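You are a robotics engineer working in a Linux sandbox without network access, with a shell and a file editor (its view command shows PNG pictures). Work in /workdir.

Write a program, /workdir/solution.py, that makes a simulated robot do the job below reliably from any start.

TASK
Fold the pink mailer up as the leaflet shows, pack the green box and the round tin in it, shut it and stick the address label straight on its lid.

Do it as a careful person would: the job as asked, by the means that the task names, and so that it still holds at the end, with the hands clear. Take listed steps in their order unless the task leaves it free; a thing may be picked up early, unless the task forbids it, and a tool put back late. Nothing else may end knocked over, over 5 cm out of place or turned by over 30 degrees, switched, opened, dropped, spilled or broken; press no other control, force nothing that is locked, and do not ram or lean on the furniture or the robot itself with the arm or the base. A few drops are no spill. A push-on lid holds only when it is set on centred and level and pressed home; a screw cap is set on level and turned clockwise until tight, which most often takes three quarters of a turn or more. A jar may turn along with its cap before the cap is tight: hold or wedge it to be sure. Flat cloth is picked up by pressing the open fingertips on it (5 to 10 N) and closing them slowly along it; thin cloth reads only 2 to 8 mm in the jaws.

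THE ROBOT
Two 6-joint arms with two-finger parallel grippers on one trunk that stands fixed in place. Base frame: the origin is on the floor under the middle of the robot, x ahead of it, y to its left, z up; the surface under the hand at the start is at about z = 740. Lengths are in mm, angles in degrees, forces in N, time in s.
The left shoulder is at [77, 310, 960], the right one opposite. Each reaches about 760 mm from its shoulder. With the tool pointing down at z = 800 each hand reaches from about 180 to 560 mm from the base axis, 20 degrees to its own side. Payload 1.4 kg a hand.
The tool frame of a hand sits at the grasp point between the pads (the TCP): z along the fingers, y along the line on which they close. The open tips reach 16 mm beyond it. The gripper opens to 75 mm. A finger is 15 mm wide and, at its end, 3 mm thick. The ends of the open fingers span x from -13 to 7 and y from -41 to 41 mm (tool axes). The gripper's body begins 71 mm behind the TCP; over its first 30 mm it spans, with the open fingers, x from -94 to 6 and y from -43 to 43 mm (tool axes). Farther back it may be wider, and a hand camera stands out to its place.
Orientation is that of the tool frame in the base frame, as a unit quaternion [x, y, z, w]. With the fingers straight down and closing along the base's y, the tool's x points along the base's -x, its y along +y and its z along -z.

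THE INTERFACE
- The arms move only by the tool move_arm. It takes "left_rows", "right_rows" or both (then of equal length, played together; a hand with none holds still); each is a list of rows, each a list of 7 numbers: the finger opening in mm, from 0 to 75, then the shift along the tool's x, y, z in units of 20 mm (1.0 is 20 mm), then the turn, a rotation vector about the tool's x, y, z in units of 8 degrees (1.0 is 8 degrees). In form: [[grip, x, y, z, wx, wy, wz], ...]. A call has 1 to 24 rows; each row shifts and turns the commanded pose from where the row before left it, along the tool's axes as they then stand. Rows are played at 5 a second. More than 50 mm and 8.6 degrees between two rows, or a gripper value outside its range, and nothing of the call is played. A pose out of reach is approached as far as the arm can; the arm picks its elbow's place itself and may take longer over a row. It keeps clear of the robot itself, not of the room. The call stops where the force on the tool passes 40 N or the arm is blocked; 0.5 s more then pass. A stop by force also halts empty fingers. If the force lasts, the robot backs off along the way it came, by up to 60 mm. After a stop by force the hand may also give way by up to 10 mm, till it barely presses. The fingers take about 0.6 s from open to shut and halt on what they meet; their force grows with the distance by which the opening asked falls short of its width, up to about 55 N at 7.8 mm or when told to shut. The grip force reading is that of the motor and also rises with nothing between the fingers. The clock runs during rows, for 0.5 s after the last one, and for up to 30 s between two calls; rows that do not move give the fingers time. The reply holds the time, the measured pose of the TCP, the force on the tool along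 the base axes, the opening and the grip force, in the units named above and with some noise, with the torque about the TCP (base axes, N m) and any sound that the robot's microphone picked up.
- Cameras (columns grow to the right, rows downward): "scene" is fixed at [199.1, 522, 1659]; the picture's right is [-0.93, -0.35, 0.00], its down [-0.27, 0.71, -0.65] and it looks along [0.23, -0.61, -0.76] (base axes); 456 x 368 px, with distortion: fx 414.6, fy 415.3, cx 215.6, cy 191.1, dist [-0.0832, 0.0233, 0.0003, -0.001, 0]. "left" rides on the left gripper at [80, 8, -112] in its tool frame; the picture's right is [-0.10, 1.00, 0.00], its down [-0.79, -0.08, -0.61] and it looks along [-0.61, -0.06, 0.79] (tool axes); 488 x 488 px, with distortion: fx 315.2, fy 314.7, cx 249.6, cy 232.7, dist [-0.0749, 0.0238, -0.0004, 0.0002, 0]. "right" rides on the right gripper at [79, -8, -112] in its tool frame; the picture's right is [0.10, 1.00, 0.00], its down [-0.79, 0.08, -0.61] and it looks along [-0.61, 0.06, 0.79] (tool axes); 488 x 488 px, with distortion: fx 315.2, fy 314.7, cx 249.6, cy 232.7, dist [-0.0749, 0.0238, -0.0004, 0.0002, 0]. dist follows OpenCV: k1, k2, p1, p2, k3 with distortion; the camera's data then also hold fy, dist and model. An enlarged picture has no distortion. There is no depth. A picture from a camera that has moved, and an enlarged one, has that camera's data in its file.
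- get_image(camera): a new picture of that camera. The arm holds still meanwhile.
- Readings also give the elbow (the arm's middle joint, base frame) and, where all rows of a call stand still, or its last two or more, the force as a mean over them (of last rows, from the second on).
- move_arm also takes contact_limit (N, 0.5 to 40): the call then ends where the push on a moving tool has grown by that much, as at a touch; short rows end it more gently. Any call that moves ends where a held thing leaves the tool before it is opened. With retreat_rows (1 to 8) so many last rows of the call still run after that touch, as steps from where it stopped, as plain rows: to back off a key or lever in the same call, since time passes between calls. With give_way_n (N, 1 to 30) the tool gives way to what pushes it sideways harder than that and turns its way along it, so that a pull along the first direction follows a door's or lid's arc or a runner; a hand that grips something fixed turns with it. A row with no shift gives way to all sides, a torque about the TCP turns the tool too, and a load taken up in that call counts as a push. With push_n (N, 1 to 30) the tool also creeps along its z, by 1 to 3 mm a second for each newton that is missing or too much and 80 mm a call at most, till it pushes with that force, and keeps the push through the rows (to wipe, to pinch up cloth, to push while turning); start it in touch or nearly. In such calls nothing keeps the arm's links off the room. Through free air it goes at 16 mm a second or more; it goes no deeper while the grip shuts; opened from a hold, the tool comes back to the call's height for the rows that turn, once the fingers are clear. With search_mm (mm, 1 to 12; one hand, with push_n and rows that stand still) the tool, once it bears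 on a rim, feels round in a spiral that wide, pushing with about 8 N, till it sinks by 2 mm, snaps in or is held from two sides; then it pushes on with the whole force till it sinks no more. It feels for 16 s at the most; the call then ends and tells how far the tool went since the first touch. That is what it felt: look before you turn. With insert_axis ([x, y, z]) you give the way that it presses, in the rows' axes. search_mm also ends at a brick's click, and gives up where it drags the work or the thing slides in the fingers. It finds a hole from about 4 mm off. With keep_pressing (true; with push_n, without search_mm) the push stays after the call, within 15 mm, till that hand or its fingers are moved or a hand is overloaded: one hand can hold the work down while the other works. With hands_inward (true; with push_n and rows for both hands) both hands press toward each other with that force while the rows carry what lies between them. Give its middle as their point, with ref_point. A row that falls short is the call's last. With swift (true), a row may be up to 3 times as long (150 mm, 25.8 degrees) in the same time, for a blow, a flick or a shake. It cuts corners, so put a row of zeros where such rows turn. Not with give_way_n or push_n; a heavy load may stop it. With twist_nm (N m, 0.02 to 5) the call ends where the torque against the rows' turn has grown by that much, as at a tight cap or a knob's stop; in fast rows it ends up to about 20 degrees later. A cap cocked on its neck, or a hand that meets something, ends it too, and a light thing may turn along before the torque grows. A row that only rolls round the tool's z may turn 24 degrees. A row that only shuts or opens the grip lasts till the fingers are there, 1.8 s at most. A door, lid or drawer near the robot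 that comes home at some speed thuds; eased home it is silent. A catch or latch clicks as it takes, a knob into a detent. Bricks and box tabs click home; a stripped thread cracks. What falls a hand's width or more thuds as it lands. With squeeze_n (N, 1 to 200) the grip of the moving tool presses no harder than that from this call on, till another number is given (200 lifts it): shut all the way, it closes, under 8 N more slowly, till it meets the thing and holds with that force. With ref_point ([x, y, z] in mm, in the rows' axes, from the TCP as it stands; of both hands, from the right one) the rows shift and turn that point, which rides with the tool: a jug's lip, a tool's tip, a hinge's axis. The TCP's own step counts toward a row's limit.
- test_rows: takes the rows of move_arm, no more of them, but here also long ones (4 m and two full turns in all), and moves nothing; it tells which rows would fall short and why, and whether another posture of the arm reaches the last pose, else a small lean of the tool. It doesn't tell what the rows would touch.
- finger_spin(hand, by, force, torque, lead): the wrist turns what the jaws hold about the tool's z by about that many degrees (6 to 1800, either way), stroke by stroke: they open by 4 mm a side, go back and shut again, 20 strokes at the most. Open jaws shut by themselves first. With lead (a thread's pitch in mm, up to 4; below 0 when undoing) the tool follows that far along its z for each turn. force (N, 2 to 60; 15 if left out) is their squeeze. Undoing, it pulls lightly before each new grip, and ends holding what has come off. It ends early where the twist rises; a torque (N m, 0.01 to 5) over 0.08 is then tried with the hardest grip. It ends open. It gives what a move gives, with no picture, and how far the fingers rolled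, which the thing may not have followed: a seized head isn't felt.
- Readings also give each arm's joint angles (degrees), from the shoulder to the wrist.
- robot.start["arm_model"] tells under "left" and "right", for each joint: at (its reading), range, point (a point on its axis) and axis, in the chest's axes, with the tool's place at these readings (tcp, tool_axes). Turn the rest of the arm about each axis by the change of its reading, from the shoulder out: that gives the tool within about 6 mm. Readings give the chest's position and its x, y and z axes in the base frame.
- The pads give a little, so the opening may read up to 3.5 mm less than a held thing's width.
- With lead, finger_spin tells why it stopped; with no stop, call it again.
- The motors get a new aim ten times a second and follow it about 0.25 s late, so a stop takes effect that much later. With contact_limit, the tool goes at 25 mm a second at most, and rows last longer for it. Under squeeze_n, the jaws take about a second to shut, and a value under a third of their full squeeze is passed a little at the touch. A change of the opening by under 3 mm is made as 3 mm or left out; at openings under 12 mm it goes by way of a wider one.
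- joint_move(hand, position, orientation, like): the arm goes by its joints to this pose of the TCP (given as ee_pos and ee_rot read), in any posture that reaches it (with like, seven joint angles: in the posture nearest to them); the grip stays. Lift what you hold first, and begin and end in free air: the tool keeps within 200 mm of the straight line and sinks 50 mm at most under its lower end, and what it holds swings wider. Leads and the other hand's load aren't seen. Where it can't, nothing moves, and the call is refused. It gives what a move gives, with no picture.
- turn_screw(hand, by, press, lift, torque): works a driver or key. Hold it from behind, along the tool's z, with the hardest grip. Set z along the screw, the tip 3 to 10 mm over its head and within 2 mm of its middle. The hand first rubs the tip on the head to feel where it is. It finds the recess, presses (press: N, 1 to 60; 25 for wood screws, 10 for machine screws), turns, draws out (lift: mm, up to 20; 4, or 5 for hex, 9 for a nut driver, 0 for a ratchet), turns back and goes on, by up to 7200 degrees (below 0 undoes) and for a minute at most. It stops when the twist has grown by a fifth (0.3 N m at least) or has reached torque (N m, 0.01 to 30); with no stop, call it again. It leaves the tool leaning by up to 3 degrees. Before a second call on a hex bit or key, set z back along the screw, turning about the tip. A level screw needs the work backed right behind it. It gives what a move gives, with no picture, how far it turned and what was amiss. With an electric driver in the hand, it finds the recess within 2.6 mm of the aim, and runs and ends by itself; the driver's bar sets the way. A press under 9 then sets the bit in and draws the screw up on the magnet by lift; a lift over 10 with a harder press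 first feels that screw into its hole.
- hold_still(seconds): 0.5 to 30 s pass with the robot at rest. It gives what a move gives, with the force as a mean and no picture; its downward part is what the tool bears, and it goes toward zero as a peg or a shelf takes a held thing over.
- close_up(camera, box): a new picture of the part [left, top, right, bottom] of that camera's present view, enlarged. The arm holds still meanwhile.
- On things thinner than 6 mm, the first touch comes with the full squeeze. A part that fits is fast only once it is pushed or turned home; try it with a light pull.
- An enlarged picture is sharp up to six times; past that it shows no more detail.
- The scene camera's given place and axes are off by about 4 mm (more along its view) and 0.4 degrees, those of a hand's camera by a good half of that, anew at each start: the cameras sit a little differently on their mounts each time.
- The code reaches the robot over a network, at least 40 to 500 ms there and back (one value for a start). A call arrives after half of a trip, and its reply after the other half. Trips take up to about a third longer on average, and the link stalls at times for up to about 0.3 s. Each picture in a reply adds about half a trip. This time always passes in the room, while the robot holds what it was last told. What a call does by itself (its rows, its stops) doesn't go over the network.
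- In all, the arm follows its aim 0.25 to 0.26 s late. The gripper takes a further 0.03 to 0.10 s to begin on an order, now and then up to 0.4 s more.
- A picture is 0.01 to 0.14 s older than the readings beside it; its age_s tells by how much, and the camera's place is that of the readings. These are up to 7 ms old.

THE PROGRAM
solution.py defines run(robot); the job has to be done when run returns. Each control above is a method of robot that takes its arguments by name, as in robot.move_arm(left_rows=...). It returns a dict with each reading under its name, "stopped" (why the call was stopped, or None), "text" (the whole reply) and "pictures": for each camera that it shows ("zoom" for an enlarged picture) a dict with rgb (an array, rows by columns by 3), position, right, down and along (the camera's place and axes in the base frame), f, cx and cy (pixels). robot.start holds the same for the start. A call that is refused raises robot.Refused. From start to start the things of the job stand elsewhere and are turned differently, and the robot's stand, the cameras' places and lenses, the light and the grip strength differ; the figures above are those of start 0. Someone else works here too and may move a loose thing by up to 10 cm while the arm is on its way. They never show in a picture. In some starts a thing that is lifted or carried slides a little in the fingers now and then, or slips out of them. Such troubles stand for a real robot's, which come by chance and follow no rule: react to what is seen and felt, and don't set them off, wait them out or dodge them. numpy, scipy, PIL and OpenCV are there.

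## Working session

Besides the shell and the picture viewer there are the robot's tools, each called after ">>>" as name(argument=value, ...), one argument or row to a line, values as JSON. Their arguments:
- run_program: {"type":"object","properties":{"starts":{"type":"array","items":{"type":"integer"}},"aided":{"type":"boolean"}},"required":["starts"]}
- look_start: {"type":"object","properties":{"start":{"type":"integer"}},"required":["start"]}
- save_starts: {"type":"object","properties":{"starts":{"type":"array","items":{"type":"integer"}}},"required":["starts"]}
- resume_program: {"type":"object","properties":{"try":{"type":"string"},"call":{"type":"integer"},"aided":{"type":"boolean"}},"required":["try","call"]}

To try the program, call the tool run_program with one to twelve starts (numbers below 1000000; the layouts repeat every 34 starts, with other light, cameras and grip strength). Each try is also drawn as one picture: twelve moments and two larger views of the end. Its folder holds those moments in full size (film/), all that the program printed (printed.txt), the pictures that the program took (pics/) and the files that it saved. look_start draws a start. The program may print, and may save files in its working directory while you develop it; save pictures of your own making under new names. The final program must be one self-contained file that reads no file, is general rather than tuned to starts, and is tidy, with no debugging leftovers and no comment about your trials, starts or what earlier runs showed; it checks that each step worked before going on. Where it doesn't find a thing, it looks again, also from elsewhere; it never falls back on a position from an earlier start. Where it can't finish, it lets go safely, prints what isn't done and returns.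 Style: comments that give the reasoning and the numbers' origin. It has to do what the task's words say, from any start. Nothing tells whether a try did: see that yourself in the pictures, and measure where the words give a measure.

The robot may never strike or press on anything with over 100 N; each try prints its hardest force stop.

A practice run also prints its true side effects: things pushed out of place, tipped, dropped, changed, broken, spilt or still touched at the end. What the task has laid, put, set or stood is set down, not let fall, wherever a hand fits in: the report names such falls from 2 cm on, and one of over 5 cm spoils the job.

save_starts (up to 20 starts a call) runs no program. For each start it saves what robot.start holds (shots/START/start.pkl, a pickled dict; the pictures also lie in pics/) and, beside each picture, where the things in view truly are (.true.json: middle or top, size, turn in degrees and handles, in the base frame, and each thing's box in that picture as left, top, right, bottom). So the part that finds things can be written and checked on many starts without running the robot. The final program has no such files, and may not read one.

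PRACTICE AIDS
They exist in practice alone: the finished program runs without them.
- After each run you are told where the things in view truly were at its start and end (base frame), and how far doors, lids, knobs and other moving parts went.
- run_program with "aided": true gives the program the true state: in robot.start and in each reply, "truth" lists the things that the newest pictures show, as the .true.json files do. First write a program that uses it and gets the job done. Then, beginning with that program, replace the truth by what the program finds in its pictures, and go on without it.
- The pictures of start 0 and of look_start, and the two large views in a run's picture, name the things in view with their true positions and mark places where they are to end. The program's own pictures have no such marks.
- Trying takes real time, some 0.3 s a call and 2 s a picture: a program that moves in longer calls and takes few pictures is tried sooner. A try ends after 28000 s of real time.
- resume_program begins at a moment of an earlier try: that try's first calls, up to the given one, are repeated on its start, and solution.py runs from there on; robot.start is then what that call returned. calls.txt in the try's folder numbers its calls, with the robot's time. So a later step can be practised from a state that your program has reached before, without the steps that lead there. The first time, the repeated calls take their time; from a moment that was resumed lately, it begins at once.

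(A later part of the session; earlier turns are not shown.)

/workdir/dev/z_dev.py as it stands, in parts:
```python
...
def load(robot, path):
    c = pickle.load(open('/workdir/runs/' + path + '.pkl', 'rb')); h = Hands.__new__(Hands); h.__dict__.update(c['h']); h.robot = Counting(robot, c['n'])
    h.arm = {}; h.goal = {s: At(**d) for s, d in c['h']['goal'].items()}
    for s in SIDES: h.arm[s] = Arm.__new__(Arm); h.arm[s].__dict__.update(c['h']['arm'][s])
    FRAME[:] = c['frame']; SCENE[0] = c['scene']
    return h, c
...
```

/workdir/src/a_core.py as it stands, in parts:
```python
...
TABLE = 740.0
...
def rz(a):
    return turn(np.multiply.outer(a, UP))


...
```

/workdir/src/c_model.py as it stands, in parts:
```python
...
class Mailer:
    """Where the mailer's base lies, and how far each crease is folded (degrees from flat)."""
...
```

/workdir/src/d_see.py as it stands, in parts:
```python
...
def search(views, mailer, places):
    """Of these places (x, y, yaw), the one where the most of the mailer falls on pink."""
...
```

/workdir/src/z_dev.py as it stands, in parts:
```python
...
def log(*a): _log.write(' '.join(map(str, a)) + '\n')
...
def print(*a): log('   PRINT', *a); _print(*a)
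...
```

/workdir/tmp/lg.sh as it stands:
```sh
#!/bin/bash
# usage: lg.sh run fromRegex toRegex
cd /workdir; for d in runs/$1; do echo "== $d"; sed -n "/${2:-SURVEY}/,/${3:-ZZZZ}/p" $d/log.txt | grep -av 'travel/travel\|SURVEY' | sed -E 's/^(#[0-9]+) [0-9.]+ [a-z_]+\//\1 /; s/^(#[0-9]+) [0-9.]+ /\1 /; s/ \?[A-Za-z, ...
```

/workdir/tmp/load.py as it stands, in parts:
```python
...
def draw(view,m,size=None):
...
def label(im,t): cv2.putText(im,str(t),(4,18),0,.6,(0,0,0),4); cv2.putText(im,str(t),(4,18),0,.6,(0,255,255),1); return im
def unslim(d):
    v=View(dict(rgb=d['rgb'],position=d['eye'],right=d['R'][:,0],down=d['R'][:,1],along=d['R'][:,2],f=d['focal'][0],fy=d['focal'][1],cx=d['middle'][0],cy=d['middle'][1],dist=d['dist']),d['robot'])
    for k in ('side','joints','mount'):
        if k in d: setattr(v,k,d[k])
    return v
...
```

View /workdir/tmp/a.png

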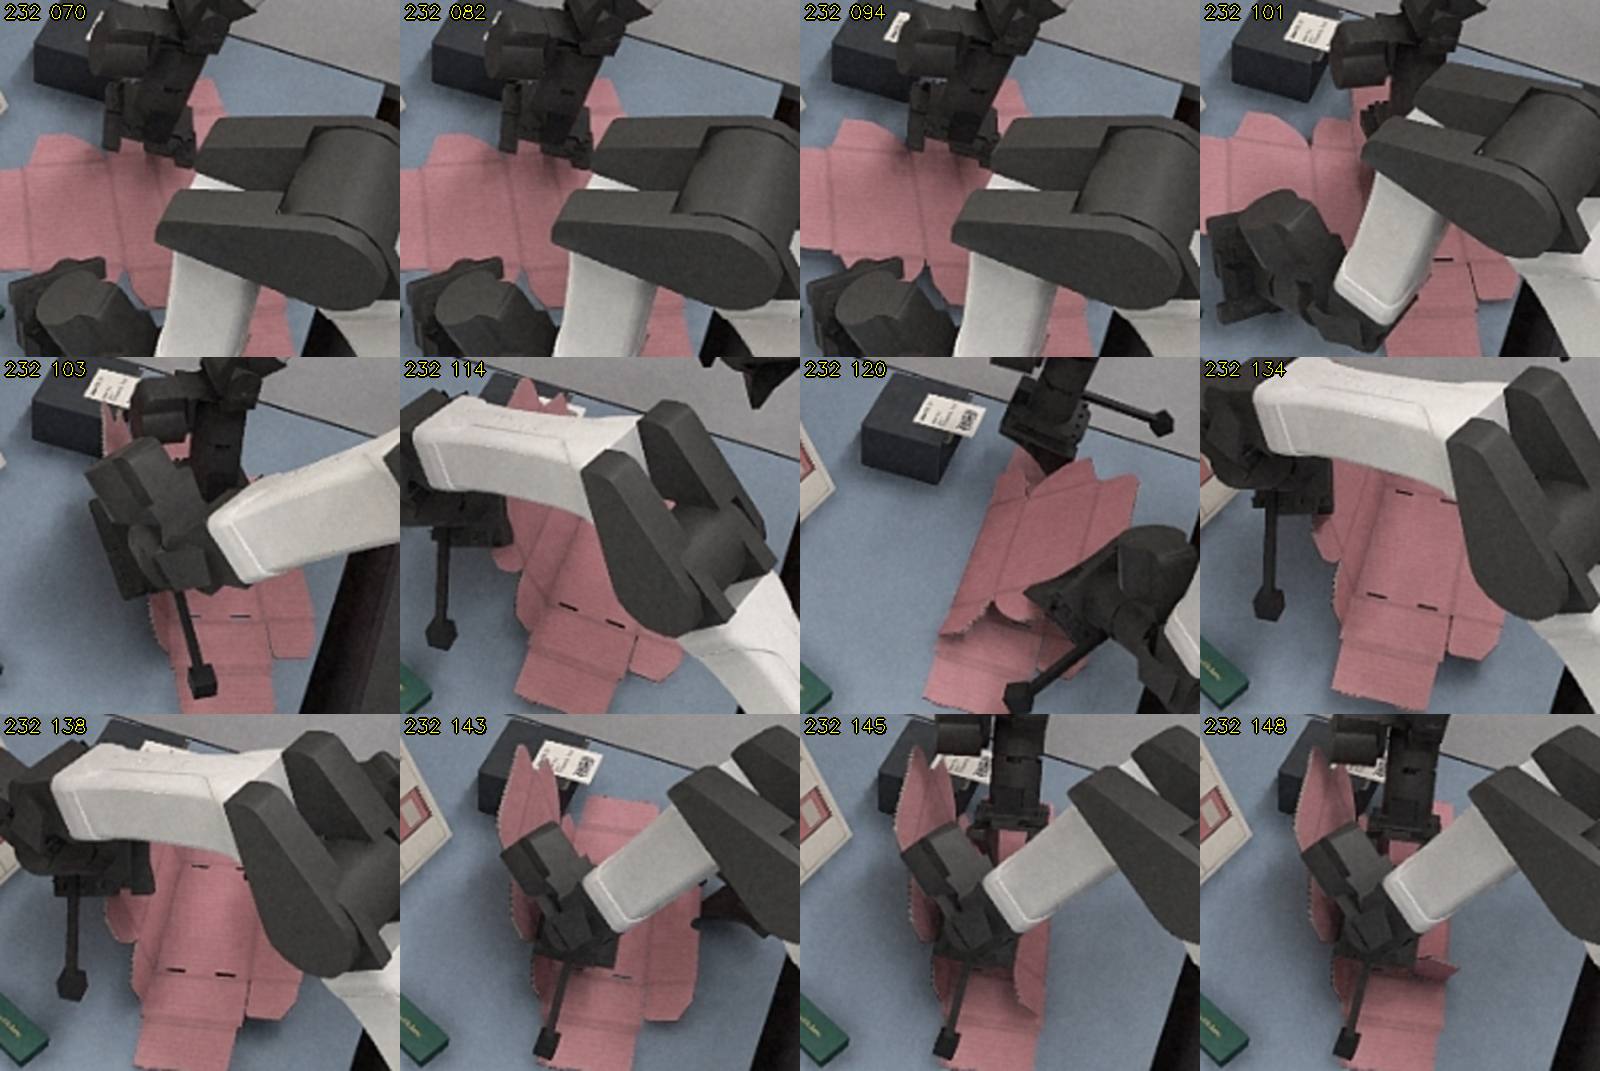

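```bash
cd /workdir; W=125 tmp/lg.sh '098*213' 'ck1' 'ZZ' | sed -n '12,42p'; W=125 tmp/lg.sh '098*218' 'ck2' | grep -av 'PLAN\|let_go'
```

```text
#125 >> [390.9 17.7 -21.2] tilt 11 F=1 B=79 tuck=1 Rw=7
#126 let_go R7 at [104.7 -120 187.9] d [-1.5 -1.4 2.9] r [0.2 -0.5 -0.2] F [-0.9 0.7 -1.9] w 50.2 
#128 hold_base R3 at [22.7 -55.8 19.2] d [0.7 2.2 2 ] r [0.1 0.2 0.3] F [-1.1 -2.2 2.5] w 37.2 
#129 hold_base R11 at [20.6 -59.6 1 ] d [-1.4 -1.6 -2.3] r [-0.1 1.2 -0.3] F [-0.4 0 21.2] w 37.2 
#130 >> [394.9 18.7 -23.2] tilt 1 F=22 B=73 Rw=7
#131 raise_front L22 at [1.4 32.7 30.6] d [8 -2.3 1.8] r [-0.3 -2 -0.3] F [-8 -0.5 4.7] w 36.1 
#132 >> [397.9 18.7 -25.2] tilt 0 F=135 B=72 Rbe=-1 Rw=7
#133 raise_front L12 at [9.3 33.2 23 ] d [16 -1.8 -5.8] r [-0.1 -4.1 -0.4] F [-9.5 -1.4 23.4] w 36.7 
#135 >> [398.9 18.7 -25.2] tilt 0 F=150 B=71 Lfe=-39 Rfe=-39 Rw=7
#136 raise_front L21 at [-50.5 33.7 94 ] d [0.6 -1.3 2.9] r [-0.2 -0.2 -0.3] F [3.3 0.2 -1.3] w 44.4 
#137 let_go R15 at [22.2 -111.3 78.5] d [0.2 0.2 0.7] r [0.3 0 0.1] F [0.7 2.5 -1.8] w 37.2 
#141 LOOK l true [398.9 18.7 -25.2] tilt 0 F=89 B=71 tuck=1 Rfe=-20 Rw=7 | moved [6.9 -1.3 -4.2] 
#141 ===== ck2 @138 folding the left ears in
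 PLAN [398.9 18.7 -25.2] -> [320 25.5 0 ] cost 6 () 0.4s
#144 hold_front R4 at [-55.5 -45.8 38.7] d [0.2 -0.8 1.3] r [-0.1 -0.1 0.1] F [-0.5 -2.5 2.5] w 29.5 
#145 hold_front R5 at [-56.8 -45.2 36.6] d [-1.6 -0.2 -0.8] r [0 -0.3 0.1] F [-0.5 -1.1 9 ] w 2.6 
#146 shift R2 at [-55.2 -42.2 40.8] d [0 2.8 1.4] r [0.6 -0.4 -0.1] F [2.8 4.6 -3.6] w 2.6 
#147 shift R7 at [-54.8 -45.1 37.8] d [0.5 -0.1 -1.6] r [0.2 -0.3 -0.1] F [1.6 1.7 -0.9] w 2.6 
#148 carry R2 at [-55 -46.2 36.9] d [0.3 -1.2 -0.5] r [-0.2 0.1 -0.1] F [-2.4 -1 9 ] w 2.6 
#152 LOOK l true [320.9 25 -0.2] tilt 0 F=88 B=71 Lfe=-20 Rfe=-20 Rw=7 | moved [0.9 -0.5 -0.2] 
#154 sweep L4 at [82.1 134.6 9 ] d [10.8 11.6 3 ] r [1.3 -1.5 1.4] F [0.1 5.7 4.4] w 0.0 
#155 sweep L11 at [42.6 56.2 25.1] d [11 -1.4 5.5] r [-0.9 -1.9 0 ] F [-6.7 1.6 2 ] w 0.0 
#157 sweep L13 at [28.6 166.4 98.3] d [1.4 -0.5 2.2] r [0.1 0 -0.2] F [-0.3 -0.2 -3.9] w 0.0 
#161 LOOK l true [320.9 24 -1.2] tilt 0 F=88 B=69 Lfe=-20 Lbe=89 Rfe=-20 Rw=7 | moved [0 -1 -1] 
 ! stopped in row 4 (left hand): the force on the tool passed its limit at 40 N 
#163 sweep L4 at [-81.1 139.2 13.2] d [-11.8 16.2 -1.8] r [2.1 3.1 1.2] F [1.9 1.5 1 ] w 0.0 stopped in row 4 (left hand): th
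 PRINT folding the left ears in: stopped in row 4 (left hand): the force on the tool passed its limit at 40 N 
#164 let_go R7 at [-53.5 -99 111.4] d [0.7 -0.6 -1 ] r [-0.5 0.1 -0.1] F [2.5 2.9 -1.4] w 35.6 
#171 LOOK l true [328.9 21.9 -3.2] tilt 0 F=88 tuck=1 Lfe=-15 Lbe=89 Rfe=-20 Rw=7 | moved [8 -2 -2] 
 PLAN [328.9 21.9 -3.2] -> [320 25.5 0 ] cost 1 () 0.4s
#174 hold_front R4 at [-57 -46.3 36.6] d [-0.3 -1.3 -0.7] r [0.4 0 0 ] F [-0.9 -2.6 2.9] w 30.1 
== runs/098_start218
#130 ===== ck2 @127 folding the left ears in
#133 hold_front R4 at [-57.6 -43.9 37.9] d [0.1 1.1 0.7] r [-0.4 -0.2 0 ] F [-2.3 -4.7 3.1] w 30.2 
#134 hold_front R5 at [-55.3 -45.4 36.8] d [0 -0.4 -0.6] r [-0.2 -0.2 0.1] F [-0.1 -1.7 5.3] w 2.6 
#138 LOOK l true [404.2 -60.4 -21.1] tilt 0 F=88 B=73 Lfe=-10 Rfe=-10 | moved [-1 0 0] 
#140 sweep L4 at [77.7 132.9 9.6] d [6.5 9.9 3.1] r [0.3 -1.4 0.6] F [-2.5 3.7 2.1] w 0.0 
#141 sweep L11 at [37 53.5 23.1] d [5.8 -4 4.1] r [-0.8 -2.2 -0.4] F [-7.8 1.8 0.8] w 0.0 
#143 sweep L13 at [25 166.5 94.2] d [-1.7 -0.4 -1.3] r [-0.1 0.3 0.2] F [4.5 1 -0.4] w 0.0 
#147 LOOK l true [404.2 -60.4 -21.1] tilt 0 F=89 B=72 Lfe=-10 Lbe=87 Rfe=-10 | moved [0 0 0] 
#149 sweep L4 at [-71.2 122.6 14.1] d [-1.9 -0.4 -0.9] r [-0.1 0.3 -0.2] F [1.4 1.2 2.4] w 0.0 
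#150 sweep L11 at [-33.4 55.8 16.2] d [-8.4 -4.2 0.1] r [-0.9 1.6 -0.3] F [8.1 0.7 -0.9] w 0.0 
#152 sweep L12 at [-20 165.3 91.8] d [2.6 -1.5 0.6] r [-0.1 -0.4 -0.2] F [-0.3 -0.2 -1.7] w 0.0 
#156 LOOK l true [405.2 -61.4 -21.1] tilt 0 F=89 B=72 Lfe=94 Lbe=87 Rfe=-10 | moved [1 -1 0] 
#156 ===== ck3 @153 folding ears in
#160 hold_front L4 at [-57.8 44.3 36.2] d [-1.6 -0.7 -1.1] r [0.2 0.5 0.3] F [1 0.6 1.6] w 30.0 
#161 hold_front L5 at [-55.7 46.3 35.8] d [-0.4 1.3 -1.6] r [0.5 -0.1 0 ] F [-2.1 -0.1 4.3] w 2.4 
#162 shift L2 at [-54.7 46.7 39.9] d [0.6 1.7 0.6] r [0.2 -0.3 0 ] F [5.3 -1 -2.3] w 2.4 
#163 shift L5 at [-55.3 45.3 38.7] d [-0.1 0.3 -0.6] r [0.3 -0.3 -0.3] F [1.7 0.6 -0.1] w 2.4 
#164 carry L2 at [-58.7 47 35.4] d [-3.4 2 -2 ] r [0.7 0.4 0 ] F [0.3 0.7 8.8] w 2.4 
#168 LOOK r true [371.2 -59.4 -20.1] tilt 0 F=88 B=72 Lfe=94 Lbe=87 Lw=6 Rfe=-10 | moved [-0.8 3.6 0.9] 
#170 sweep R4 at [84.6 -133.2 8 ] d [13.3 -10.2 1.7] r [-1 -1.4 -2.6] F [-4.7 -8.2 6.5] w 0.0 
#171 sweep R11 at [42.5 -55.4 24.2] d [11.1 2.1 5 ] r [1 -2.1 -0.5] F [1.2 -1.7 0.7] w 0.0 
#173 sweep R13 at [28.1 -167.2 96.1] d [1.3 -0.4 0.4] r [0 -0.3 -0.1] F [1.9 1.3 -3.2] w 0.0 
#177 LOOK r true [372.2 -57.4 -19.1] tilt 0 F=88 B=71 Lfe=94 Lbe=87 Lw=6 Rfe=-10 Rbe=89 | moved [1 2 1] 
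 ! stopped in row 4 (right hand): the force on the tool passed its limit at 40 N 
#179 sweep R4 at [-70.5 -141.3 23.1] d [-1.2 -18.3 8.1] r [-0.5 0.6 -0.3] F [-0.4 -0.4 -0.9] w 0.0 stopped in row 4 (right ha
 PRINT folding ears in: stopped in row 4 (right hand): the force on the tool passed its limit at 40 N 
#187 LOOK l true [373.2 -58.4 -20.1] tilt 0 F=86 Lfe=94 Lbe=87 Lw=6 Rfe=-7 Rbe=89 | moved [1 -1 -1] 
#189 hold_front L4 at [-61.7 44.9 39.3] d [-4.2 -0.1 2.1] r [-0.1 0.1 -0.1] F [5.8 0.8 -1.4] w 29.6 
#190 hold_front L5 at [-56.6 46.8 37 ] d [-1.4 1.8 -0.3] r [0.3 0 0.1] F [-1.9 0.4 6 ] w 2.4 
#194 LOOK r true [371.2 -58.4 -20.1] tilt 0 F=88 B=71 Lfe=94 Lbe=87 Lw=6 Rfe=-7 Rbe=89 | moved [-2 0 0] 
#196 sweep R4 at [-69 -125.5 14.8] d [0.5 -2.5 0 ] r [-0.1 0.4 0 ] F [-0.5 -1.9 1.7] w 0.0 
#197 sweep R11 at [-32.4 -64 15.9] d [-7.1 -4 -0.7] r [0.2 2.2 0.4] F [-0.9 -1.5 0.8] w 0.0 
#199 sweep R12 at [-24.1 -168.7 91.9] d [-1.3 -1.8 0.2] r [0 0.1 0.1] F [0.6 0.9 -2.1] w 0.0 
#203 LOOK r true [372.2 -58.4 -19.1] tilt 0 F=88 B=71 Lfe=94 Lbe=87 Lw=6 Rfe=88 Rbe=89 | moved [1 0 1] 
#203 ===== ck4 @200 bending flap
#205 shift L2 at [-55.6 44.2 38.3] d [-0.3 -0.8 -1.1] r [-0.4 -0.3 -0.3] F [-0.4 1 -1.1] w 2.4 
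#206 shift L4 at [-57.6 46.5 37.6] d [-2.3 1.5 -1.8] r [0.1 -0.2 -0.3] F [2.2 -0.4 -0.5] w 2.4 
#207 carry L2 at [-58.1 47.1 36.4] d [-2.8 2.1 -0.9] r [0.4 -0.1 -0.3] F [-0.3 0.6 5.9] w 2.4 
#211 LOOK r true [377.3 -54.4 -8.1] tilt 0 F=88 B=71 Lfe=94 Lbe=87 Lw=6 Rfe=88 Rbe=89 | moved [-0.7 0.6 -0.1] 
#213 bend_side R3 at [-22.4 -210.8 32.5] d [-0.4 -2 0.6] r [-0.2 0 -0.2] F [1.6 0.3 1.4] w 56.0 
#214 bend_side L2 at [-57.6 46.1 68.8] d [-3.1 1.7 -1.6] r [0.1 0.3 -0.3] F [-1 0.7 -3.3] w 2.4 
#215 bend_side R4 at [-22.8 -173.6 25.7] d [-0.8 -2.8 -2.2] r [-0.5 0.1 -0.5] F [1.8 -2.3 0.3] w 56.0 
#216 bend_side L6 at [-57.5 47 36.4] d [-3.1 2.6 -1 ] r [0.4 0.1 -0.1] F [0.4 1.5 8.6] w 2.4 
#217 bend_side R8 at [-19.9 -119.2 58 ] d [2.1 -1.7 1 ] r [0.1 -0.7 -0.2] F [3.3 -3 -0.6] w 41.2 
#218 bend_side R4 at [-22.9 -136.3 41.6] d [1.1 -5.2 -2.6] r [-0.9 -0.2 -0.2] F [-2.6 0.8 2.4] w 2.4 
#219 bend_side R15 at [-26.4 -84.8 65.1] d [-2.4 3.5 3.2] r [0.9 0.3 0.4] F [-2.7 -6.2 -0.6] w 2.4 
#220 bend_side R8 at [-44.6 -139.9 119.9] d [1.4 1.1 1.5] r [0.2 -0.2 0.1] F [0 1.1 -0.6] w 30.4 
#224 LOOK r true [376.3 -53.4 -8.1] tilt 0 F=88 B=71 Lfe=94 Lbe=87 Lw=6 Rfe=88 Rbe=89 | moved [-1 1 0] 
#224 ===== ck5 @221 rolling wall
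#230 LOOK l true [376.3 -53.4 -8.1] tilt 0 F=87 Lfe=94 Lw=6 Rfe=88 Rbe=89 Ro=42 Rt=23 | moved [0 0 0] 
#232 hold_lid L4 at [102.3 59.7 115.5] d [0.8 -2.3 0.8] r [0.1 0.1 -0.4] F [0.9 0.2 0 ] w 59.0 
#233 hold_lid L3 at [63.5 60.5 117.4] d [-1 -1.5 -3.6] r [0.1 0.6 0.2] F [3 -0.4 -0.4] w 2.0 
#234 roll_side L3 at [47.2 65 115.9] d [-2.6 3 -5.4] r [0.5 0.6 0.1] F [5.4 -1.8 5.8] w 2.0 
#238 LOOK r true [371.3 -50.4 -8.1] tilt 0 F=86 B=90 lid=2 tuck=1 Lfe=94 Lbe=87 Lw=4 | moved [-5 3 0] 
#240 roll_side R15 at [-15.7 -69 68 ] d [0.3 1.8 3.8] r [0.9 0.3 0.6] F [-0.7 -4.1 0.2] w 47.0 
#241 roll_side R9 at [-11.7 -73.1 18.7] d [4.3 0.9 4.7] r [0.6 -1 -0.1] F [1.2 4 0.9] w 30.8 
#242 roll_side R4 at [-11.9 -83.2 19.2] d [2.1 1.8 3.2] r [0.1 -0.8 0 ] F [-4.3 -4.5 3.6] w 8.4 
#243 roll_side R2 at [-13.2 -85.2 27.6] d [0.8 -0.2 1.6] r [0.2 -0.2 0 ] F [0 2.4 -3.2] w 22.4 
#244 roll_side R5 at [-13 -83.8 28.4] d [1 1.2 2.4] r [0.5 -0.2 0.1] F [0.3 0.7 -0.3] w 8.6 
#245 roll_side R6 at [-14.5 -84.4 26.5] d [-0.5 0.6 5.5] r [0.2 0.2 0.3] F [-3.5 -1.1 19 ] w 8.6 
#246 roll_side R8 at [-18.6 -83.6 92.2] d [1.4 1.4 2.2] r [0.2 -0.3 0 ] F [0 -0.7 -1.6] w 25.8 
#251 LOOK r true [372.3 -48.4 -8.1] tilt 0 B=90 lid=1 tuck=-2 Lfe=94 Lbe=86 Lw=6 Rt=70 | moved [1 2 0] 
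#251 ===== ck6 @248 bending the left flap
#254 hold_front R4 at [-59.5 -44.2 36.8] d [-2 0.8 -0.4] r [0.1 0 0.1] F [-1.3 -2.6 3.1] w 30.0 
#255 hold_front R5 at [-56.1 -46.8 35.3] d [-0.8 -1.8 -2.1] r [-0.4 -0.2 0.2] F [-1.6 0.4 7.8] w 2.4 
#256 shift R2 at [-56.2 -44.9 37.2] d [-0.9 0.1 -2.2] r [0.2 0.1 0.3] F [0.7 -0.3 -0.5] w 2.4 
#257 shift R7 at [-57.6 -46.4 38.1] d [-2.3 -1.4 -1.3] r [-0.2 0.3 0.3] F [0.6 0.4 0.8] w 2.4 
#258 carry R2 at [-58 -48.1 35.6] d [-2.8 -3.1 -1.7] r [-0.5 0.1 0.4] F [-1 1.4 7.6] w 2.4 
#262 LOOK l true [354.2 -113.4 -4.1] tilt 0 F=88 B=88 lid=1 tuck=-1 Lfe=94 Lbe=86 Rfe=89 Ro=83 Rt=56 Ri=76 | moved [-3.8 -0.9
#264 bend_side L3 at [-24.6 209.8 30.5] d [-2.6 1 -1.3] r [0 0.4 -0.1] F [-0.8 0.5 2 ] w 56.0 
#265 bend_side R2 at [-55 -46.3 70.3] d [-2.7 -3.4 0 ] r [-0.2 0.7 0 ] F [-0.8 1.3 -5.3] w 2.4 
#266 bend_side L4 at [-20.3 170.3 29 ] d [1.7 -0.4 1.2] r [0.2 -0.2 -0.1] F [-1.6 0.5 1.1] w 56.0 
#267 bend_side R6 at [-54.2 -44.6 35.5] d [-1.9 -1.7 -1.9] r [-0.6 0 -0.1] F [-0.1 -0.8 8 ] w 2.4 
#268 bend_side L8 at [-16.8 117.2 59.7] d [5.2 -0.4 2.7] r [-0.3 -0.7 0.1] F [-1.7 3.1 1.8] w 41.2 
#269 bend_side L4 at [-26 133.5 41 ] d [-2 2.4 -3.2] r [0.7 0 0.2] F [3.4 -0.2 -1.6] w 11.6 
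#270 bend_side L15 at [-28.1 86 63.7] d [-4.1 -2.3 1.8] r [-0.4 1 -0.9] F [-4.6 8.6 0 ] w 2.4 
#271 bend_side L8 at [-46.6 139 122.6] d [-0.7 -2 4.1] r [-0.4 -0.1 -0.1] F [2.3 -3.2 -2.2] w 30.2 
#275 LOOK l true [358.2 -113.4 -5.1] tilt 0 F=87 B=87 lid=1 tuck=-1 Lfe=94 Lbe=87 Lo=43 Ro=83 Rt=56 Ri=76 | moved [4 0 -1] 
#275 ===== ck7 @272 rolling the left wall
#280 LOOK l true [358.2 -113.4 -5.1] tilt 0 F=87 B=87 lid=1 tuck=-1 Lfe=94 Lbe=87 Lo=43 Ro=83 Rt=56 Ri=76 | moved [0 0 0] 
#282 roll_side L15 at [-18.1 69.4 67.6] d [-2.1 -1.3 3.4] r [-1 0 -0.4] F [-0.9 5 -0.3] w 47.2 
#283 roll_side L9 at [-13 72.8 19.2] d [3 -1.2 5.2] r [-0.3 -0.9 -0.3] F [-0.7 -0.1 3.5] w 31.8 
#284 roll_side L4 at [-12.4 84.6 18.2] d [1.6 -0.4 2.2] r [-0.1 -0.4 0.2] F [-2.5 1.5 0.6] w 8.4 
#285 roll_side L2 at [-16.3 87.7 19.6] d [-2.3 2.7 -6.4] r [0.4 0.4 0.1] F [-2.5 3.2 -0.9] w 21.6 
#286 roll_side L5 at [-14.7 85.2 24.9] d [-0.7 0.2 -1.1] r [-0.2 0.3 0.1] F [3.5 -5.4 0.2] w 8.6 
 ! heard: click, click
#287 roll_side L6 at [-18.9 84.7 15.4] d [-4.9 -0.3 -5.6] r [-0.3 0.8 -0.4] F [0.2 -0.4 7.5] w 9.6 
#288 roll_side L8 at [-19.9 84 89.5] d [0.1 -1 -0.5] r [-0.3 0.2 -0.1] F [-0.1 1.3 -2.9] w 25.6 
#293 LOOK l true [347.1 -166.4 -6.1] tilt 0 F=88 B=88 tuck=-1 Lt=82 Rfe=88 Rbe=88 Ro=51 Rt=52 Ri=63 | moved [-11.1 -53 -1 ] 
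#293 ===== ck8 @290 packing the green box
#296 hold_front R4 at [-26.6 -30.2 59.9] d [30.2 14.8 22.6] r [4.4 -7 1 ] F [-1.8 -2.9 13 ] w 29.6 
#297 hold_front R5 at [-19.6 -30.2 59.8] d [35.6 14.8 22.5] r [4.1 -8.5 1.2] F [-0.6 0.2 19.1] w 0.0 
 PRINT packing the green box: the front wall is not in the jaws
#303 LOOK l true [356.2 -132.4 -8.1] tilt 0 F=89 tuck=-1 Lfe=90 Lo=90 Lt=82 Li=97 Lw=6 Rt=46 Ri=63 | moved [9 34 -2] 
#306 hold_front R4 at [-27.5 -29 60.1] d [28.5 16 22.8] r [4.4 -6.4 1 ] F [0 -3.5 13.9] w 30.4 
#307 hold_front R5 at [-16.3 -30.1 60.7] d [38.9 14.9 23.3] r [3.7 -8.6 0.5] F [-1.6 1 17 ] w 0.0 
 PRINT packing the green box: the front wall is not in the jaws
#313 LOOK l true [360.2 -108.4 -8.1] tilt 0 F=89 tuck=-1 Lfe=90 Lo=90 Lt=82 Li=97 Lw=6 Rt=51 Ri=63 | moved [4 24 0] 
===== FAILED packing the green box
 PRINT FAILED packing the green box
```

```bash
cd /workdir; W=125 tmp/lg.sh '098*209' 'ck0' 'ZZ' | grep -av 'let_go' | sed -n '8,40p'; python3 - <<'EOF'
import re,glob
for f in sorted(glob.glob('/workdir/runs/09[78]_*/log.txt')):
    L=open(f,errors='ignore').read().split('\n'); k=0
    for i,l in enumerate(L):
        if 'pinch_up' in l and re.search(r' [LR]6 ',l):
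            g=lambda s,key: re.search(key+r' \[([^\]]*)\]',s)[1].split()
            pk=L[i+1]; ok='B=' in pk or 'be=1' in pk and re.search(r'be=1\d',pk)
            m=re.search(r'B=(\d+)',pk)
            print(f[14:-8], 'try',k%4, 'OK ' if ok else '-- ', 'down d',g(L[i-2],' d'),'r',g(L[i-2],' r'),'shut d',g(L[i-1],' d'),'r',g(L[i-1],' r'),'w',L[i-1].split()[-1], 'end',g(l,' d'), l.split()[-1]); k+=1
EOF
```

```text
#68 pinch_up R3 at [77.9 -91.3 -2.1] d [2.3 1.5 0.1] r [0.4 -0.3 -0.3] F [-1 0.5 21 ] w 63.1 
#69 pinch_up R6 at [76.5 -88.8 6.5] d [4.9 3.4 -2.9] r [1 -0.5 0.4] F [4.5 1.5 15.4] w 57.3 
#70 >> [320.5 -71.3 2.7] tilt 0 B=11 Rbe=14
#71 lift_lid L7 at [181.9 50.4 38.7] d [5.6 7.8 -4.6] r [1.4 0 1.4] F [-2.5 2.1 0.9] w 59.1 
#72 lift_lid R2 at [79.1 -91.1 8 ] d [7.5 1.1 -1.4] r [0.4 -1.7 -0.2] F [3 -0.9 13.4] w 65.4 
#75 hold_base R3 at [-0.2 -50.3 17.4] d [-2.2 -0.3 -0.3] r [0 0.6 0.2] F [-1.8 -1.6 2 ] w 49.6 
#76 hold_base R10 at [-1.9 -48.8 2.2] d [-3.9 1.2 -1.6] r [0.2 0.7 -0.4] F [1.9 1.1 17.3] w 49.6 
#77 >> [322.5 -72.3 -1.3] tilt 1 B=11 lid=3 Lw=23 Rbe=4
#78 lift_lid L22 at [73.9 62.4 115.4] d [-4.8 3 -3.2] r [0.6 1.6 0.2] F [2.6 1.7 -2.1] w 48.0 
#79 >> [322.5 -72.3 -1.3] tilt 0 B=67 lid=8 Lw=15 Rbe=4
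#80 lift_lid L6 at [97.9 58.7 114.2] d [-2.8 -3.3 2.4] r [-0.9 0 -1.1] F [0.1 2.2 0.8] w 2.5 
#81 raise_back L2 at [111.1 60 107 ] d [-1.4 -2 2.9] r [-0.8 -0.2 -0.6] F [-7 4.1 -0.1] w 2.5 
 PLAN [322.5 -72.3 2.7] -> [372 0 15] cost 65 () 0.2s
 PLAN [322.5 -72.3 2.7] -> [408 28 7.7] cost 8 ('green box', 'tin') 0.1s
#88 LOOK l true [275.8 -91.8 3.7] tilt 0 Lw=10 Rbe=4 | moved [-46.8 -19.6 1 ] 
#90 FIND green box [484.8 195.1 749 ] 44.4 0.57 true [483.3 195.7 -136.3 749 ]
 SLIDE green box [484.8 195.1 756 ] [30.2 104.9 0 ] [0.3 -0.8 -10 ]
#92 slide L2 at [228 273.5 25.5] d [0.9 0.7 -0.5] r [0 0.1 0.1] F [0 0.7 1.2] w 21.8 
#93 slide L4 at [226.4 273 16.6] d [-0.7 0.2 0.6] r [0 0.3 0.1] F [2.7 -2 7.5] w 21.8 
#94 slide L9 at [262.7 376.9 17.7] d [-4 -6.2 1.7] r [-1.4 0.7 -0.4] F [-8.1 -1.1 5.3] w 21.6 
#95 slide L4 at [263.7 376.6 69.2] d [1.1 -0.3 1.5] r [-0.2 -0.3 -0.1] F [-6 1.2 -0.7] w 21.8 
#97 FIND green box [515.3 299.5 749 ] 44.9 0.66 true [512.1 299 -135.3 749 ]
 PLAN [275.8 -91.8 3.7] -> [408 28 6.7] cost 27 () 0.2s
#101 LOOK r true [275.8 -91.8 3.7] tilt 0 F=1 Rbe=4 | moved [0 0 0] 
#103 lift_lid L3 at [122 132.8 100.1] d [0.8 0.4 0.4] r [0.3 -0.2 0 ] F [2.6 -0.4 0.4] w 55.6 
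#104 lift_lid L7 at [116.8 51.3 103.8] d [0.2 0.9 0.2] r [0.2 -0.3 -0.3] F [-1.1 2.8 0.4] w 55.6 
#106 hold_base R3 at [-0.4 -50.4 16.6] d [-2.4 -0.4 -1.2] r [-0.1 0.3 0.2] F [0.7 -0.5 1.5] w 49.8 
#107 hold_base R10 at [-1.3 -50 1.7] d [-3.3 0 -2.1] r [0.4 0.7 -0.1] F [1 1.1 18.3] w 49.6 
#108 >> [275.8 -91.8 3.7] tilt 0 F=1 B=30 Lw=10 Rbe=4
#109 lift_lid L5 at [68.4 58.4 117.5] d [-10.3 -1 -1.1] r [-0.5 2.4 -1 ] F [1.9 -0.6 -0.1] w 48.1 
#110 >> [275.8 -91.8 3.7] tilt 0 F=1 B=30 Lw=10 Rbe=4
#111 lift_lid L6 at [83.8 58.2 115.3] d [-16.8 -3.8 3.6] r [-1.1 4.2 -0.8] F [-1.4 0.2 0.1] w 0.0 
 PRINT raising the back wall: the lid is not in the jaws
097_start171 try 0 --  down d ['-2.', '1.8', '0.5'] r ['-0.', '0.2', '-0.3'] shut d ['1.2', '0.5', '0.5'] r ['-0.3', '-0.3', '-0.3'] w 64.4 end ['4.8', '1.4', '-2.5'] 55.6
097_start171 try 1 --  down d ['1.5', '1.4', '1.6'] r ['-0.1', '-0.', '-0.4'] shut d ['6.5', '-0.3', '0.1'] r ['-0.4', '-1.2', '-0.4'] w 61.2 end ['6.2', '2.7', '-2.8'] 54.9
097_start171 try 2 OK  down d ['-1.6', '1.9', '0.9'] r ['0.4', '0.6', '0.1'] shut d ['-1.', '1.5', '0.8'] r ['0.5', '0.5', '0.1'] w 65.1 end ['2.7', '3.5', '-1.9'] 57.0
097_start172 try 0 --  down d ['-0.3', '-0.5', '-0.7'] r ['-0.8', '-0.4', '-0.2'] shut d ['0.1', '0.4', '-0.8'] r ['0.1', '-0.4', '-0.1'] w 63.2 end ['4.1', '2.1', '-3.3'] 55.1
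097_start172 try 1 OK  down d ['-0.1', '-0.3', '0.2'] r ['-1.5', '-0.6', '0.'] shut d ['3.2', '-1.8', '-1.'] r ['-1.8', '-1.3', '0.2'] w 63.7 end ['6.7', '-0.2', '-3.8'] 57.2
097_start173 try 0 OK  down d ['-1.', '-3.3', '1.2'] r ['-1.2', '-0.5', '-0.'] shut d ['0.6', '-2.8', '1.8'] r ['-1.2', '-0.6', '0.1'] w 64.0 end ['3.', '-2.3', '-1.2'] 56.6
097_start175 try 0 OK  down d ['-0.6', '0.5', '-1.4'] r ['-0.', '-0.3', '-0.6'] shut d ['2.1', '1.2', '-1.2'] r ['0.4', '-0.5', '-0.7'] w 64.1 end ['5.', '3.4', '-3.7'] 56.2
097_start179 try 0 OK  down d ['0.9', '0.7', '3.7'] r ['0.5', '-0.5', '0.4'] shut d ['2.1', '-0.3', '4.'] r ['0.3', '-0.5', '-0.'] w 63.9 end ['4.8', '0.4', '1.'] 57.0
097_start184 try 0 --  down d ['-0.3', '-1.3', '-0.7'] r ['-0.7', '-0.5', '0.1'] shut d ['1.1', '-0.7', '-0.1'] r ['-0.6', '-0.7', '0.3'] w 63.8 end ['5.5', '0.3', '-2.8'] 55.9
097_start184 try 1 OK  down d ['-0.8', '-0.5', '-0.1'] r ['-1.1', '-0.6', '0.1'] shut d ['3.7', '-1.2', '-0.8'] r ['-1.5', '-1.5', '0.3'] w 63.3 end ['7.6', '-0.3', '-3.2'] 56.2
097_start187 try 0 OK  down d ['-0.1', '-2.4', '1.7'] r ['-0.8', '-0.8', '0.1'] shut d ['0.5', '-2.2', '1.6'] r ['-0.7', '-0.8', '0.2'] w 65.0 end ['3.5', '-1.7', '-1.1'] 56.8
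097_start196 try 0 --  down d ['1.1', '1.6', '-2.3'] r ['-0.1', '-0.4', '-0.4'] shut d ['2.1', '1.4', '-2.5'] r ['0.1', '-0.5', '-0.3'] w 65.3 end ['5.3', '1.5', '-4.7'] 55.6
097_start196 try 1 --  down d ['-0.2', '2.7', '-0.9'] r ['-0.1', '-0.', '-0.6'] shut d ['5.6', '0.4', '-2.4'] r ['-0.5', '-1.2', '-0.4'] w 61.8 end ['7.', '0.6', '-5.3'] 55.1
097_start196 try 2 OK  down d ['-1.2', '2.1', '-2.'] r ['0.5', '0.3', '0.2'] shut d ['-1.4', '3.3', '-2.'] r ['0.6', '0.6', '0.2'] w 64.8 end ['2.4', '3.9', '-4.9'] 57.0
097_start198 try 0 OK  down d ['-0.2', '0.5', '-1.4'] r ['-0.1', '-0.1', '-0.3'] shut d ['1.9', '0.5', '-1.1'] r ['-0.1', '-0.4', '-0.'] w 64.0 end ['5.2', '0.1', '-3.2'] 57.3
097_start201 try 0 OK  down d ['-0.5', '-0.8', '1.'] r ['-0.9', '-0.6', '0.3'] shut d ['0.8', '-0.6', '1.1'] r ['-0.3', '-0.5', '0.3'] w 63.7 end ['4.1', '0.', '-2.2'] 56.3
098_start207 try 0 --  down d ['0.3', '-0.9', '0.5'] r ['-0.6', '-0.7', '0.2'] shut d ['0.4', '-0.4', '1.'] r ['-0.4', '-0.5', '0.3'] w 64.0 end ['2.6', '-0.3', '-2.1'] 55.8
098_start207 try 1 --  down d ['-0.4', '-2.3', '0.5'] r ['-1.8', '-1.6', '0.5'] shut d ['0.8', '-2.3', '0.3'] r ['-1.8', '-1.5', '0.6'] w 63.2 end ['3.7', '-1.6', '-2.6'] 56.2
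098_start207 try 2 --  down d ['-1.4', '-1.3', '1.1'] r ['-0.3', '0.4', '0.1'] shut d ['-1.3', '-0.7', '1.3'] r ['-0.1', '0.3', '0.2'] w 63.8 end ['1.7', '-0.9', '-1.6'] 55.4
098_start207 try 3 OK  down d ['-1.2', '-3.5', '1.6'] r ['-1.9', '-1.2', '0.4'] shut d ['3.8', '-3.6', '0.7'] r ['-2.1', '-2.6', '0.6'] w 61.9 end ['4.1', '-3.', '-2.9'] 56.0
098_start207 try 0 OK  down d ['1.', '-0.5', '0.9'] r ['-0.6', '-0.8', '0.4'] shut d ['1.7', '-0.8', '1.1'] r ['-0.3', '-0.6', '0.5'] w 63.8 end ['4.6', '0.1', '-1.6'] 57.3
098_start209 try 0 OK  down d ['0.1', '0.4', '-0.2'] r ['-0.2', '-0.1', '-0.5'] shut d ['2.3', '1.5', '0.1'] r ['0.4', '-0.3', '-0.3'] w 63.1 end ['4.9', '3.4', '-2.9'] 57.3
098_start213 try 0 OK  down d ['0.2', '0.6', '4.1'] r ['0.4', '-0.7', '-0.1'] shut d ['1.6', '0.5', '4.3'] r ['0.1', '-0.7', '-0.2'] w 64.7 end ['4.3', '0.6', '1.4'] 56.8
098_start218 try 0 OK  down d ['0.9', '-0.1', '0.1'] r ['-1.2', '-0.4', '-0.1'] shut d ['2.1', '0.3', '0.2'] r ['-0.9', '-0.5', '0.1'] w 62.8 end ['6.3', '1.', '-2.'] 56.0
098_start221 try 0 OK  down d ['2.', '-1.5', '0.7'] r ['-0.8', '-0.8', '0.2'] shut d ['2.3', '-1.5', '0.9'] r ['-0.6', '-0.7', '0.4'] w 63.2 end ['5.6', '-1.', '-2.4'] 56.3
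098_start232 try 0 --  down d ['-1.2', '1.8', '-0.8'] r ['-0.2', '0.2', '-0.5'] shut d ['1.5', '0.3', '-1.8'] r ['-0.2', '-0.2', '-0.4'] w 63.4 end ['4.1', '-0.', '-5.'] 56.1
098_start232 try 1 --  down d ['-0.6', '1.5', '-1.1'] r ['-0.6', '-0.4', '-0.6'] shut d ['4.1', '-0.4', '-2.4'] r ['-1.', '-1.1', '-0.3'] w 61.9 end ['7.2', '1.6', '-4.5'] 55.2
098_start232 try 2 OK  down d ['-1.5', '2.1', '-1.7'] r ['0.4', '0.6', '0.2'] shut d ['-0.7', '2.2', '-0.9'] r ['0.5', '0.4', '0.2'] w 63.4 end ['2.2', '3.1', '-3.6'] 57.1
```

```bash
cd /workdir; sed -n '13,60p' tmp/load.py; cat > tmp/t.py <<'EOF'
exec(open('tmp/load.py').read())
fs=sorted(glob.glob('runs/098_start218/look*.pkl')); print(len(fs), len(glob.glob('runs/09[78]*/look*.pkl')))
ims=[]
for f in [fs[i] for i in (2,3,5,8,14,16,18,20)]:
    r=pickle.load(open(f,'rb')); v=unslim(r['views'][0]); tp,tf=r['truth'][:2]
    m=Mailer((*tp[:2],TABLE),rz(tp[2]),r['prior'][1]|tf)
    ims.append(label(cv2.resize(draw(v,m)[:800,100:900],(480,480),interpolation=cv2.INTER_AREA),f[-8:-4]))
cv2.imwrite('tmp/a.png',np.vstack([np.hstack(ims[:4]),np.hstack(ims[4:])]))
EOF
python3 tmp/t.py
```

```text
        if 0<=y<im.shape[0] and 0<=x<im.shape[1]: im[y,x]=(0,255,255)
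    if m is not None:
        P,W,_=m.edges(view.eye); k=view.sees(P)
        for p,kk in zip(view.project(P),k): cv2.circle(im,np.round((p+.5)*S-.5).astype(int).tolist(),2,(0,160,0) if kk else (255,0,0),-1)
    return im if size is None else cv2.resize(im,(size,size*im.shape[0]//im.shape[1]),interpolation=cv2.INTER_AREA)
def sheet(ims,cols,out='/workdir/tmp/a.png'):
    H=max(i.shape[0] for i in ims); W=max(i.shape[1] for i in ims)
    ims=[cv2.copyMakeBorder(i,0,H-i.shape[0],0,W-i.shape[1],0) for i in ims]; ims+=[ims[0]*0]*(-len(ims)%cols)
    cv2.imwrite(out,np.vstack([np.hstack(ims[i:i+cols]) for i in range(0,len(ims),cols)]))
def label(im,t): cv2.putText(im,str(t),(4,18),0,.6,(0,0,0),4); cv2.putText(im,str(t),(4,18),0,.6,(0,255,255),1); return im
def unslim(d):
    v=View(dict(rgb=d['rgb'],position=d['eye'],right=d['R'][:,0],down=d['R'][:,1],along=d['R'][:,2],f=d['focal'][0],fy=d['focal'][1],cx=d['middle'][0],cy=d['middle'][1],dist=d['dist']),d['robot'])
    for k in ('side','joints','mount'):
        if k in d: setattr(v,k,d[k])
    return v
def dataset(r):
    D=pickle.load(open(f'/workdir/runs/{r}/data.pkl','rb')); n=int(r.split('start')[1]); T=truth0(n); t=T['pink mailer']
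    a=vec(*t['centre'][:2],t['yaw']+90); b=D['place']; G={}
    for k,v in T.items():
        if "centre" not in v: continue
        G[k]=vec(*(rz(b[2]-a[2])[:2,:2]@(vec(*v['centre'][:2])-a[:2])+b[:2]),v['centre'][2],v.get('yaw',0)+b[2]-a[2])
    return D,Mailer((0,0,TABLE),np.eye(3)).placed(*b),G
23 119Traceback (most recent call last):
  File "/workdir/tmp/t.py", line 5, in <module>
    r=pickle.load(open(f,'rb')); v=unslim(r['views'][0]); tp,tf=r['truth'][:2]
                                   ~~~~~~^^^^^^^^^^^^^^^
  File "<string>", line 24, in unslim
  File "/workdir/src/d_see.py", line 29, in __init__
    r, g, b = cv2.split(cv2.GaussianBlur(self.rgb.astype(np.float32), (0, 0), 0.7))
    ^^^^^^^
ValueError: not enough values to unpack (expected 3, got 1)
```

View /workdir/tmp/a.png

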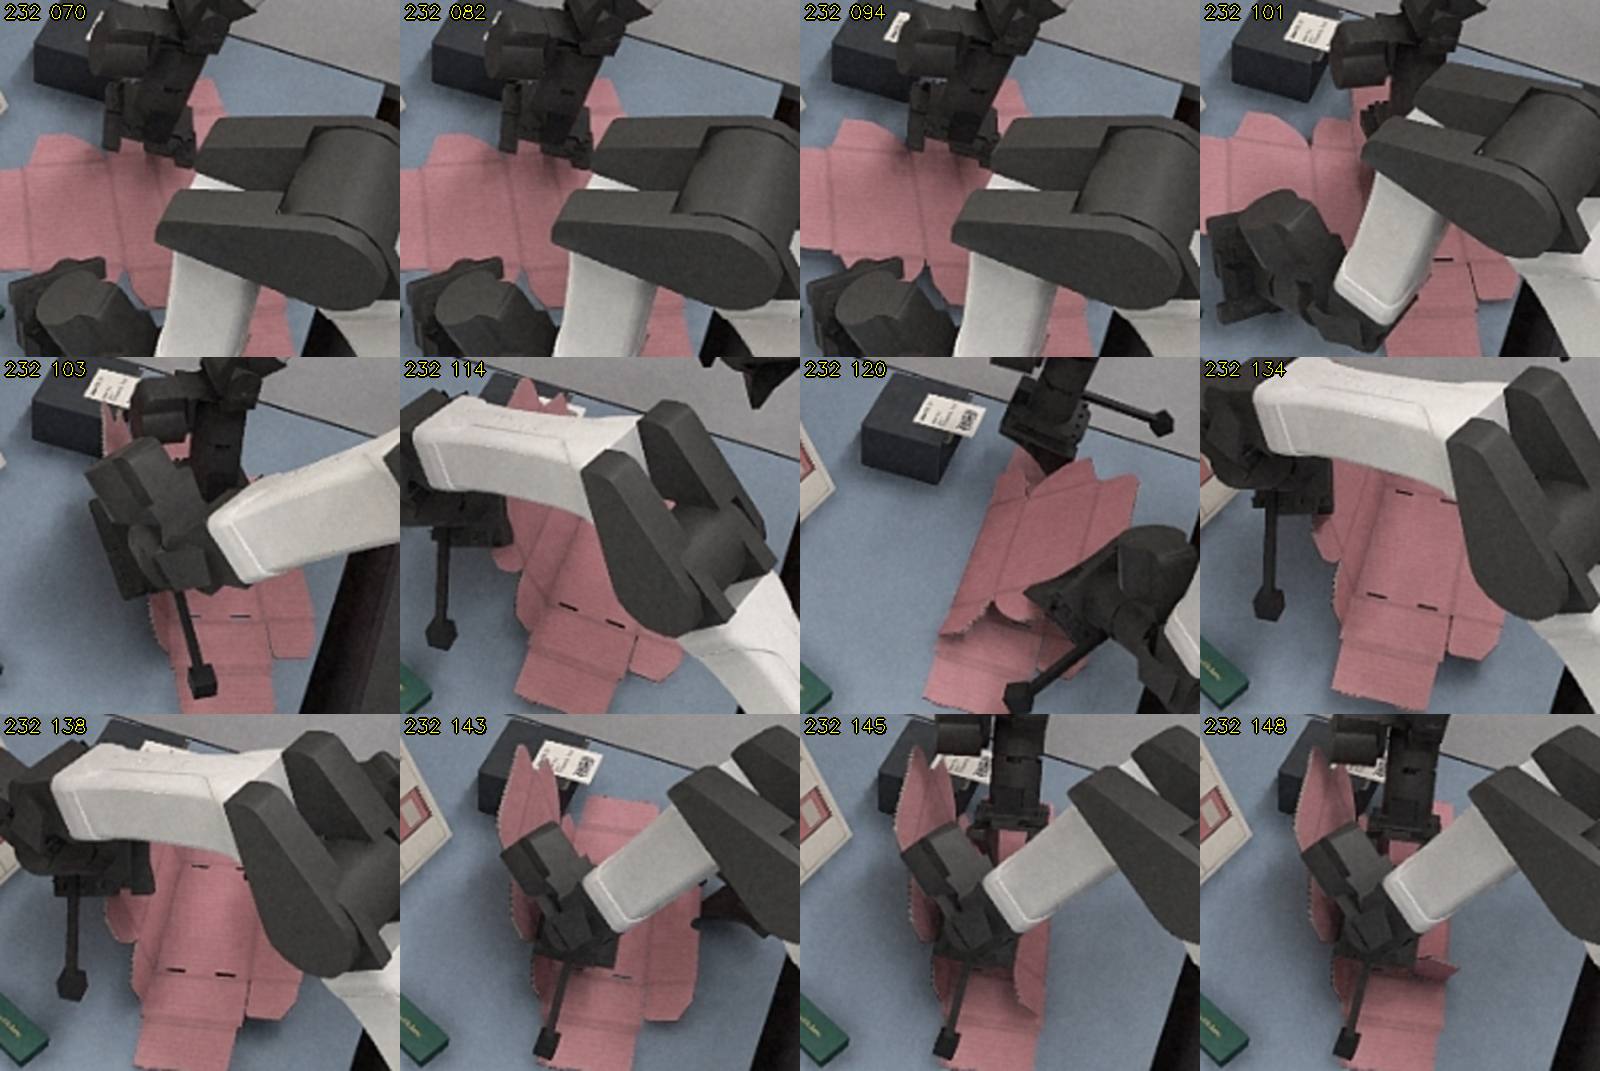

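```bash
cd /workdir; sed -i "s/^def unslim(d):/def unslim(d):\n    if d['rgb'].ndim<3: d=dict(d,rgb=cv2.imdecode(d['rgb'],1))/" tmp/load.py; python3 tmp/t.py && echo ok
```

```text
23 119
ok
```

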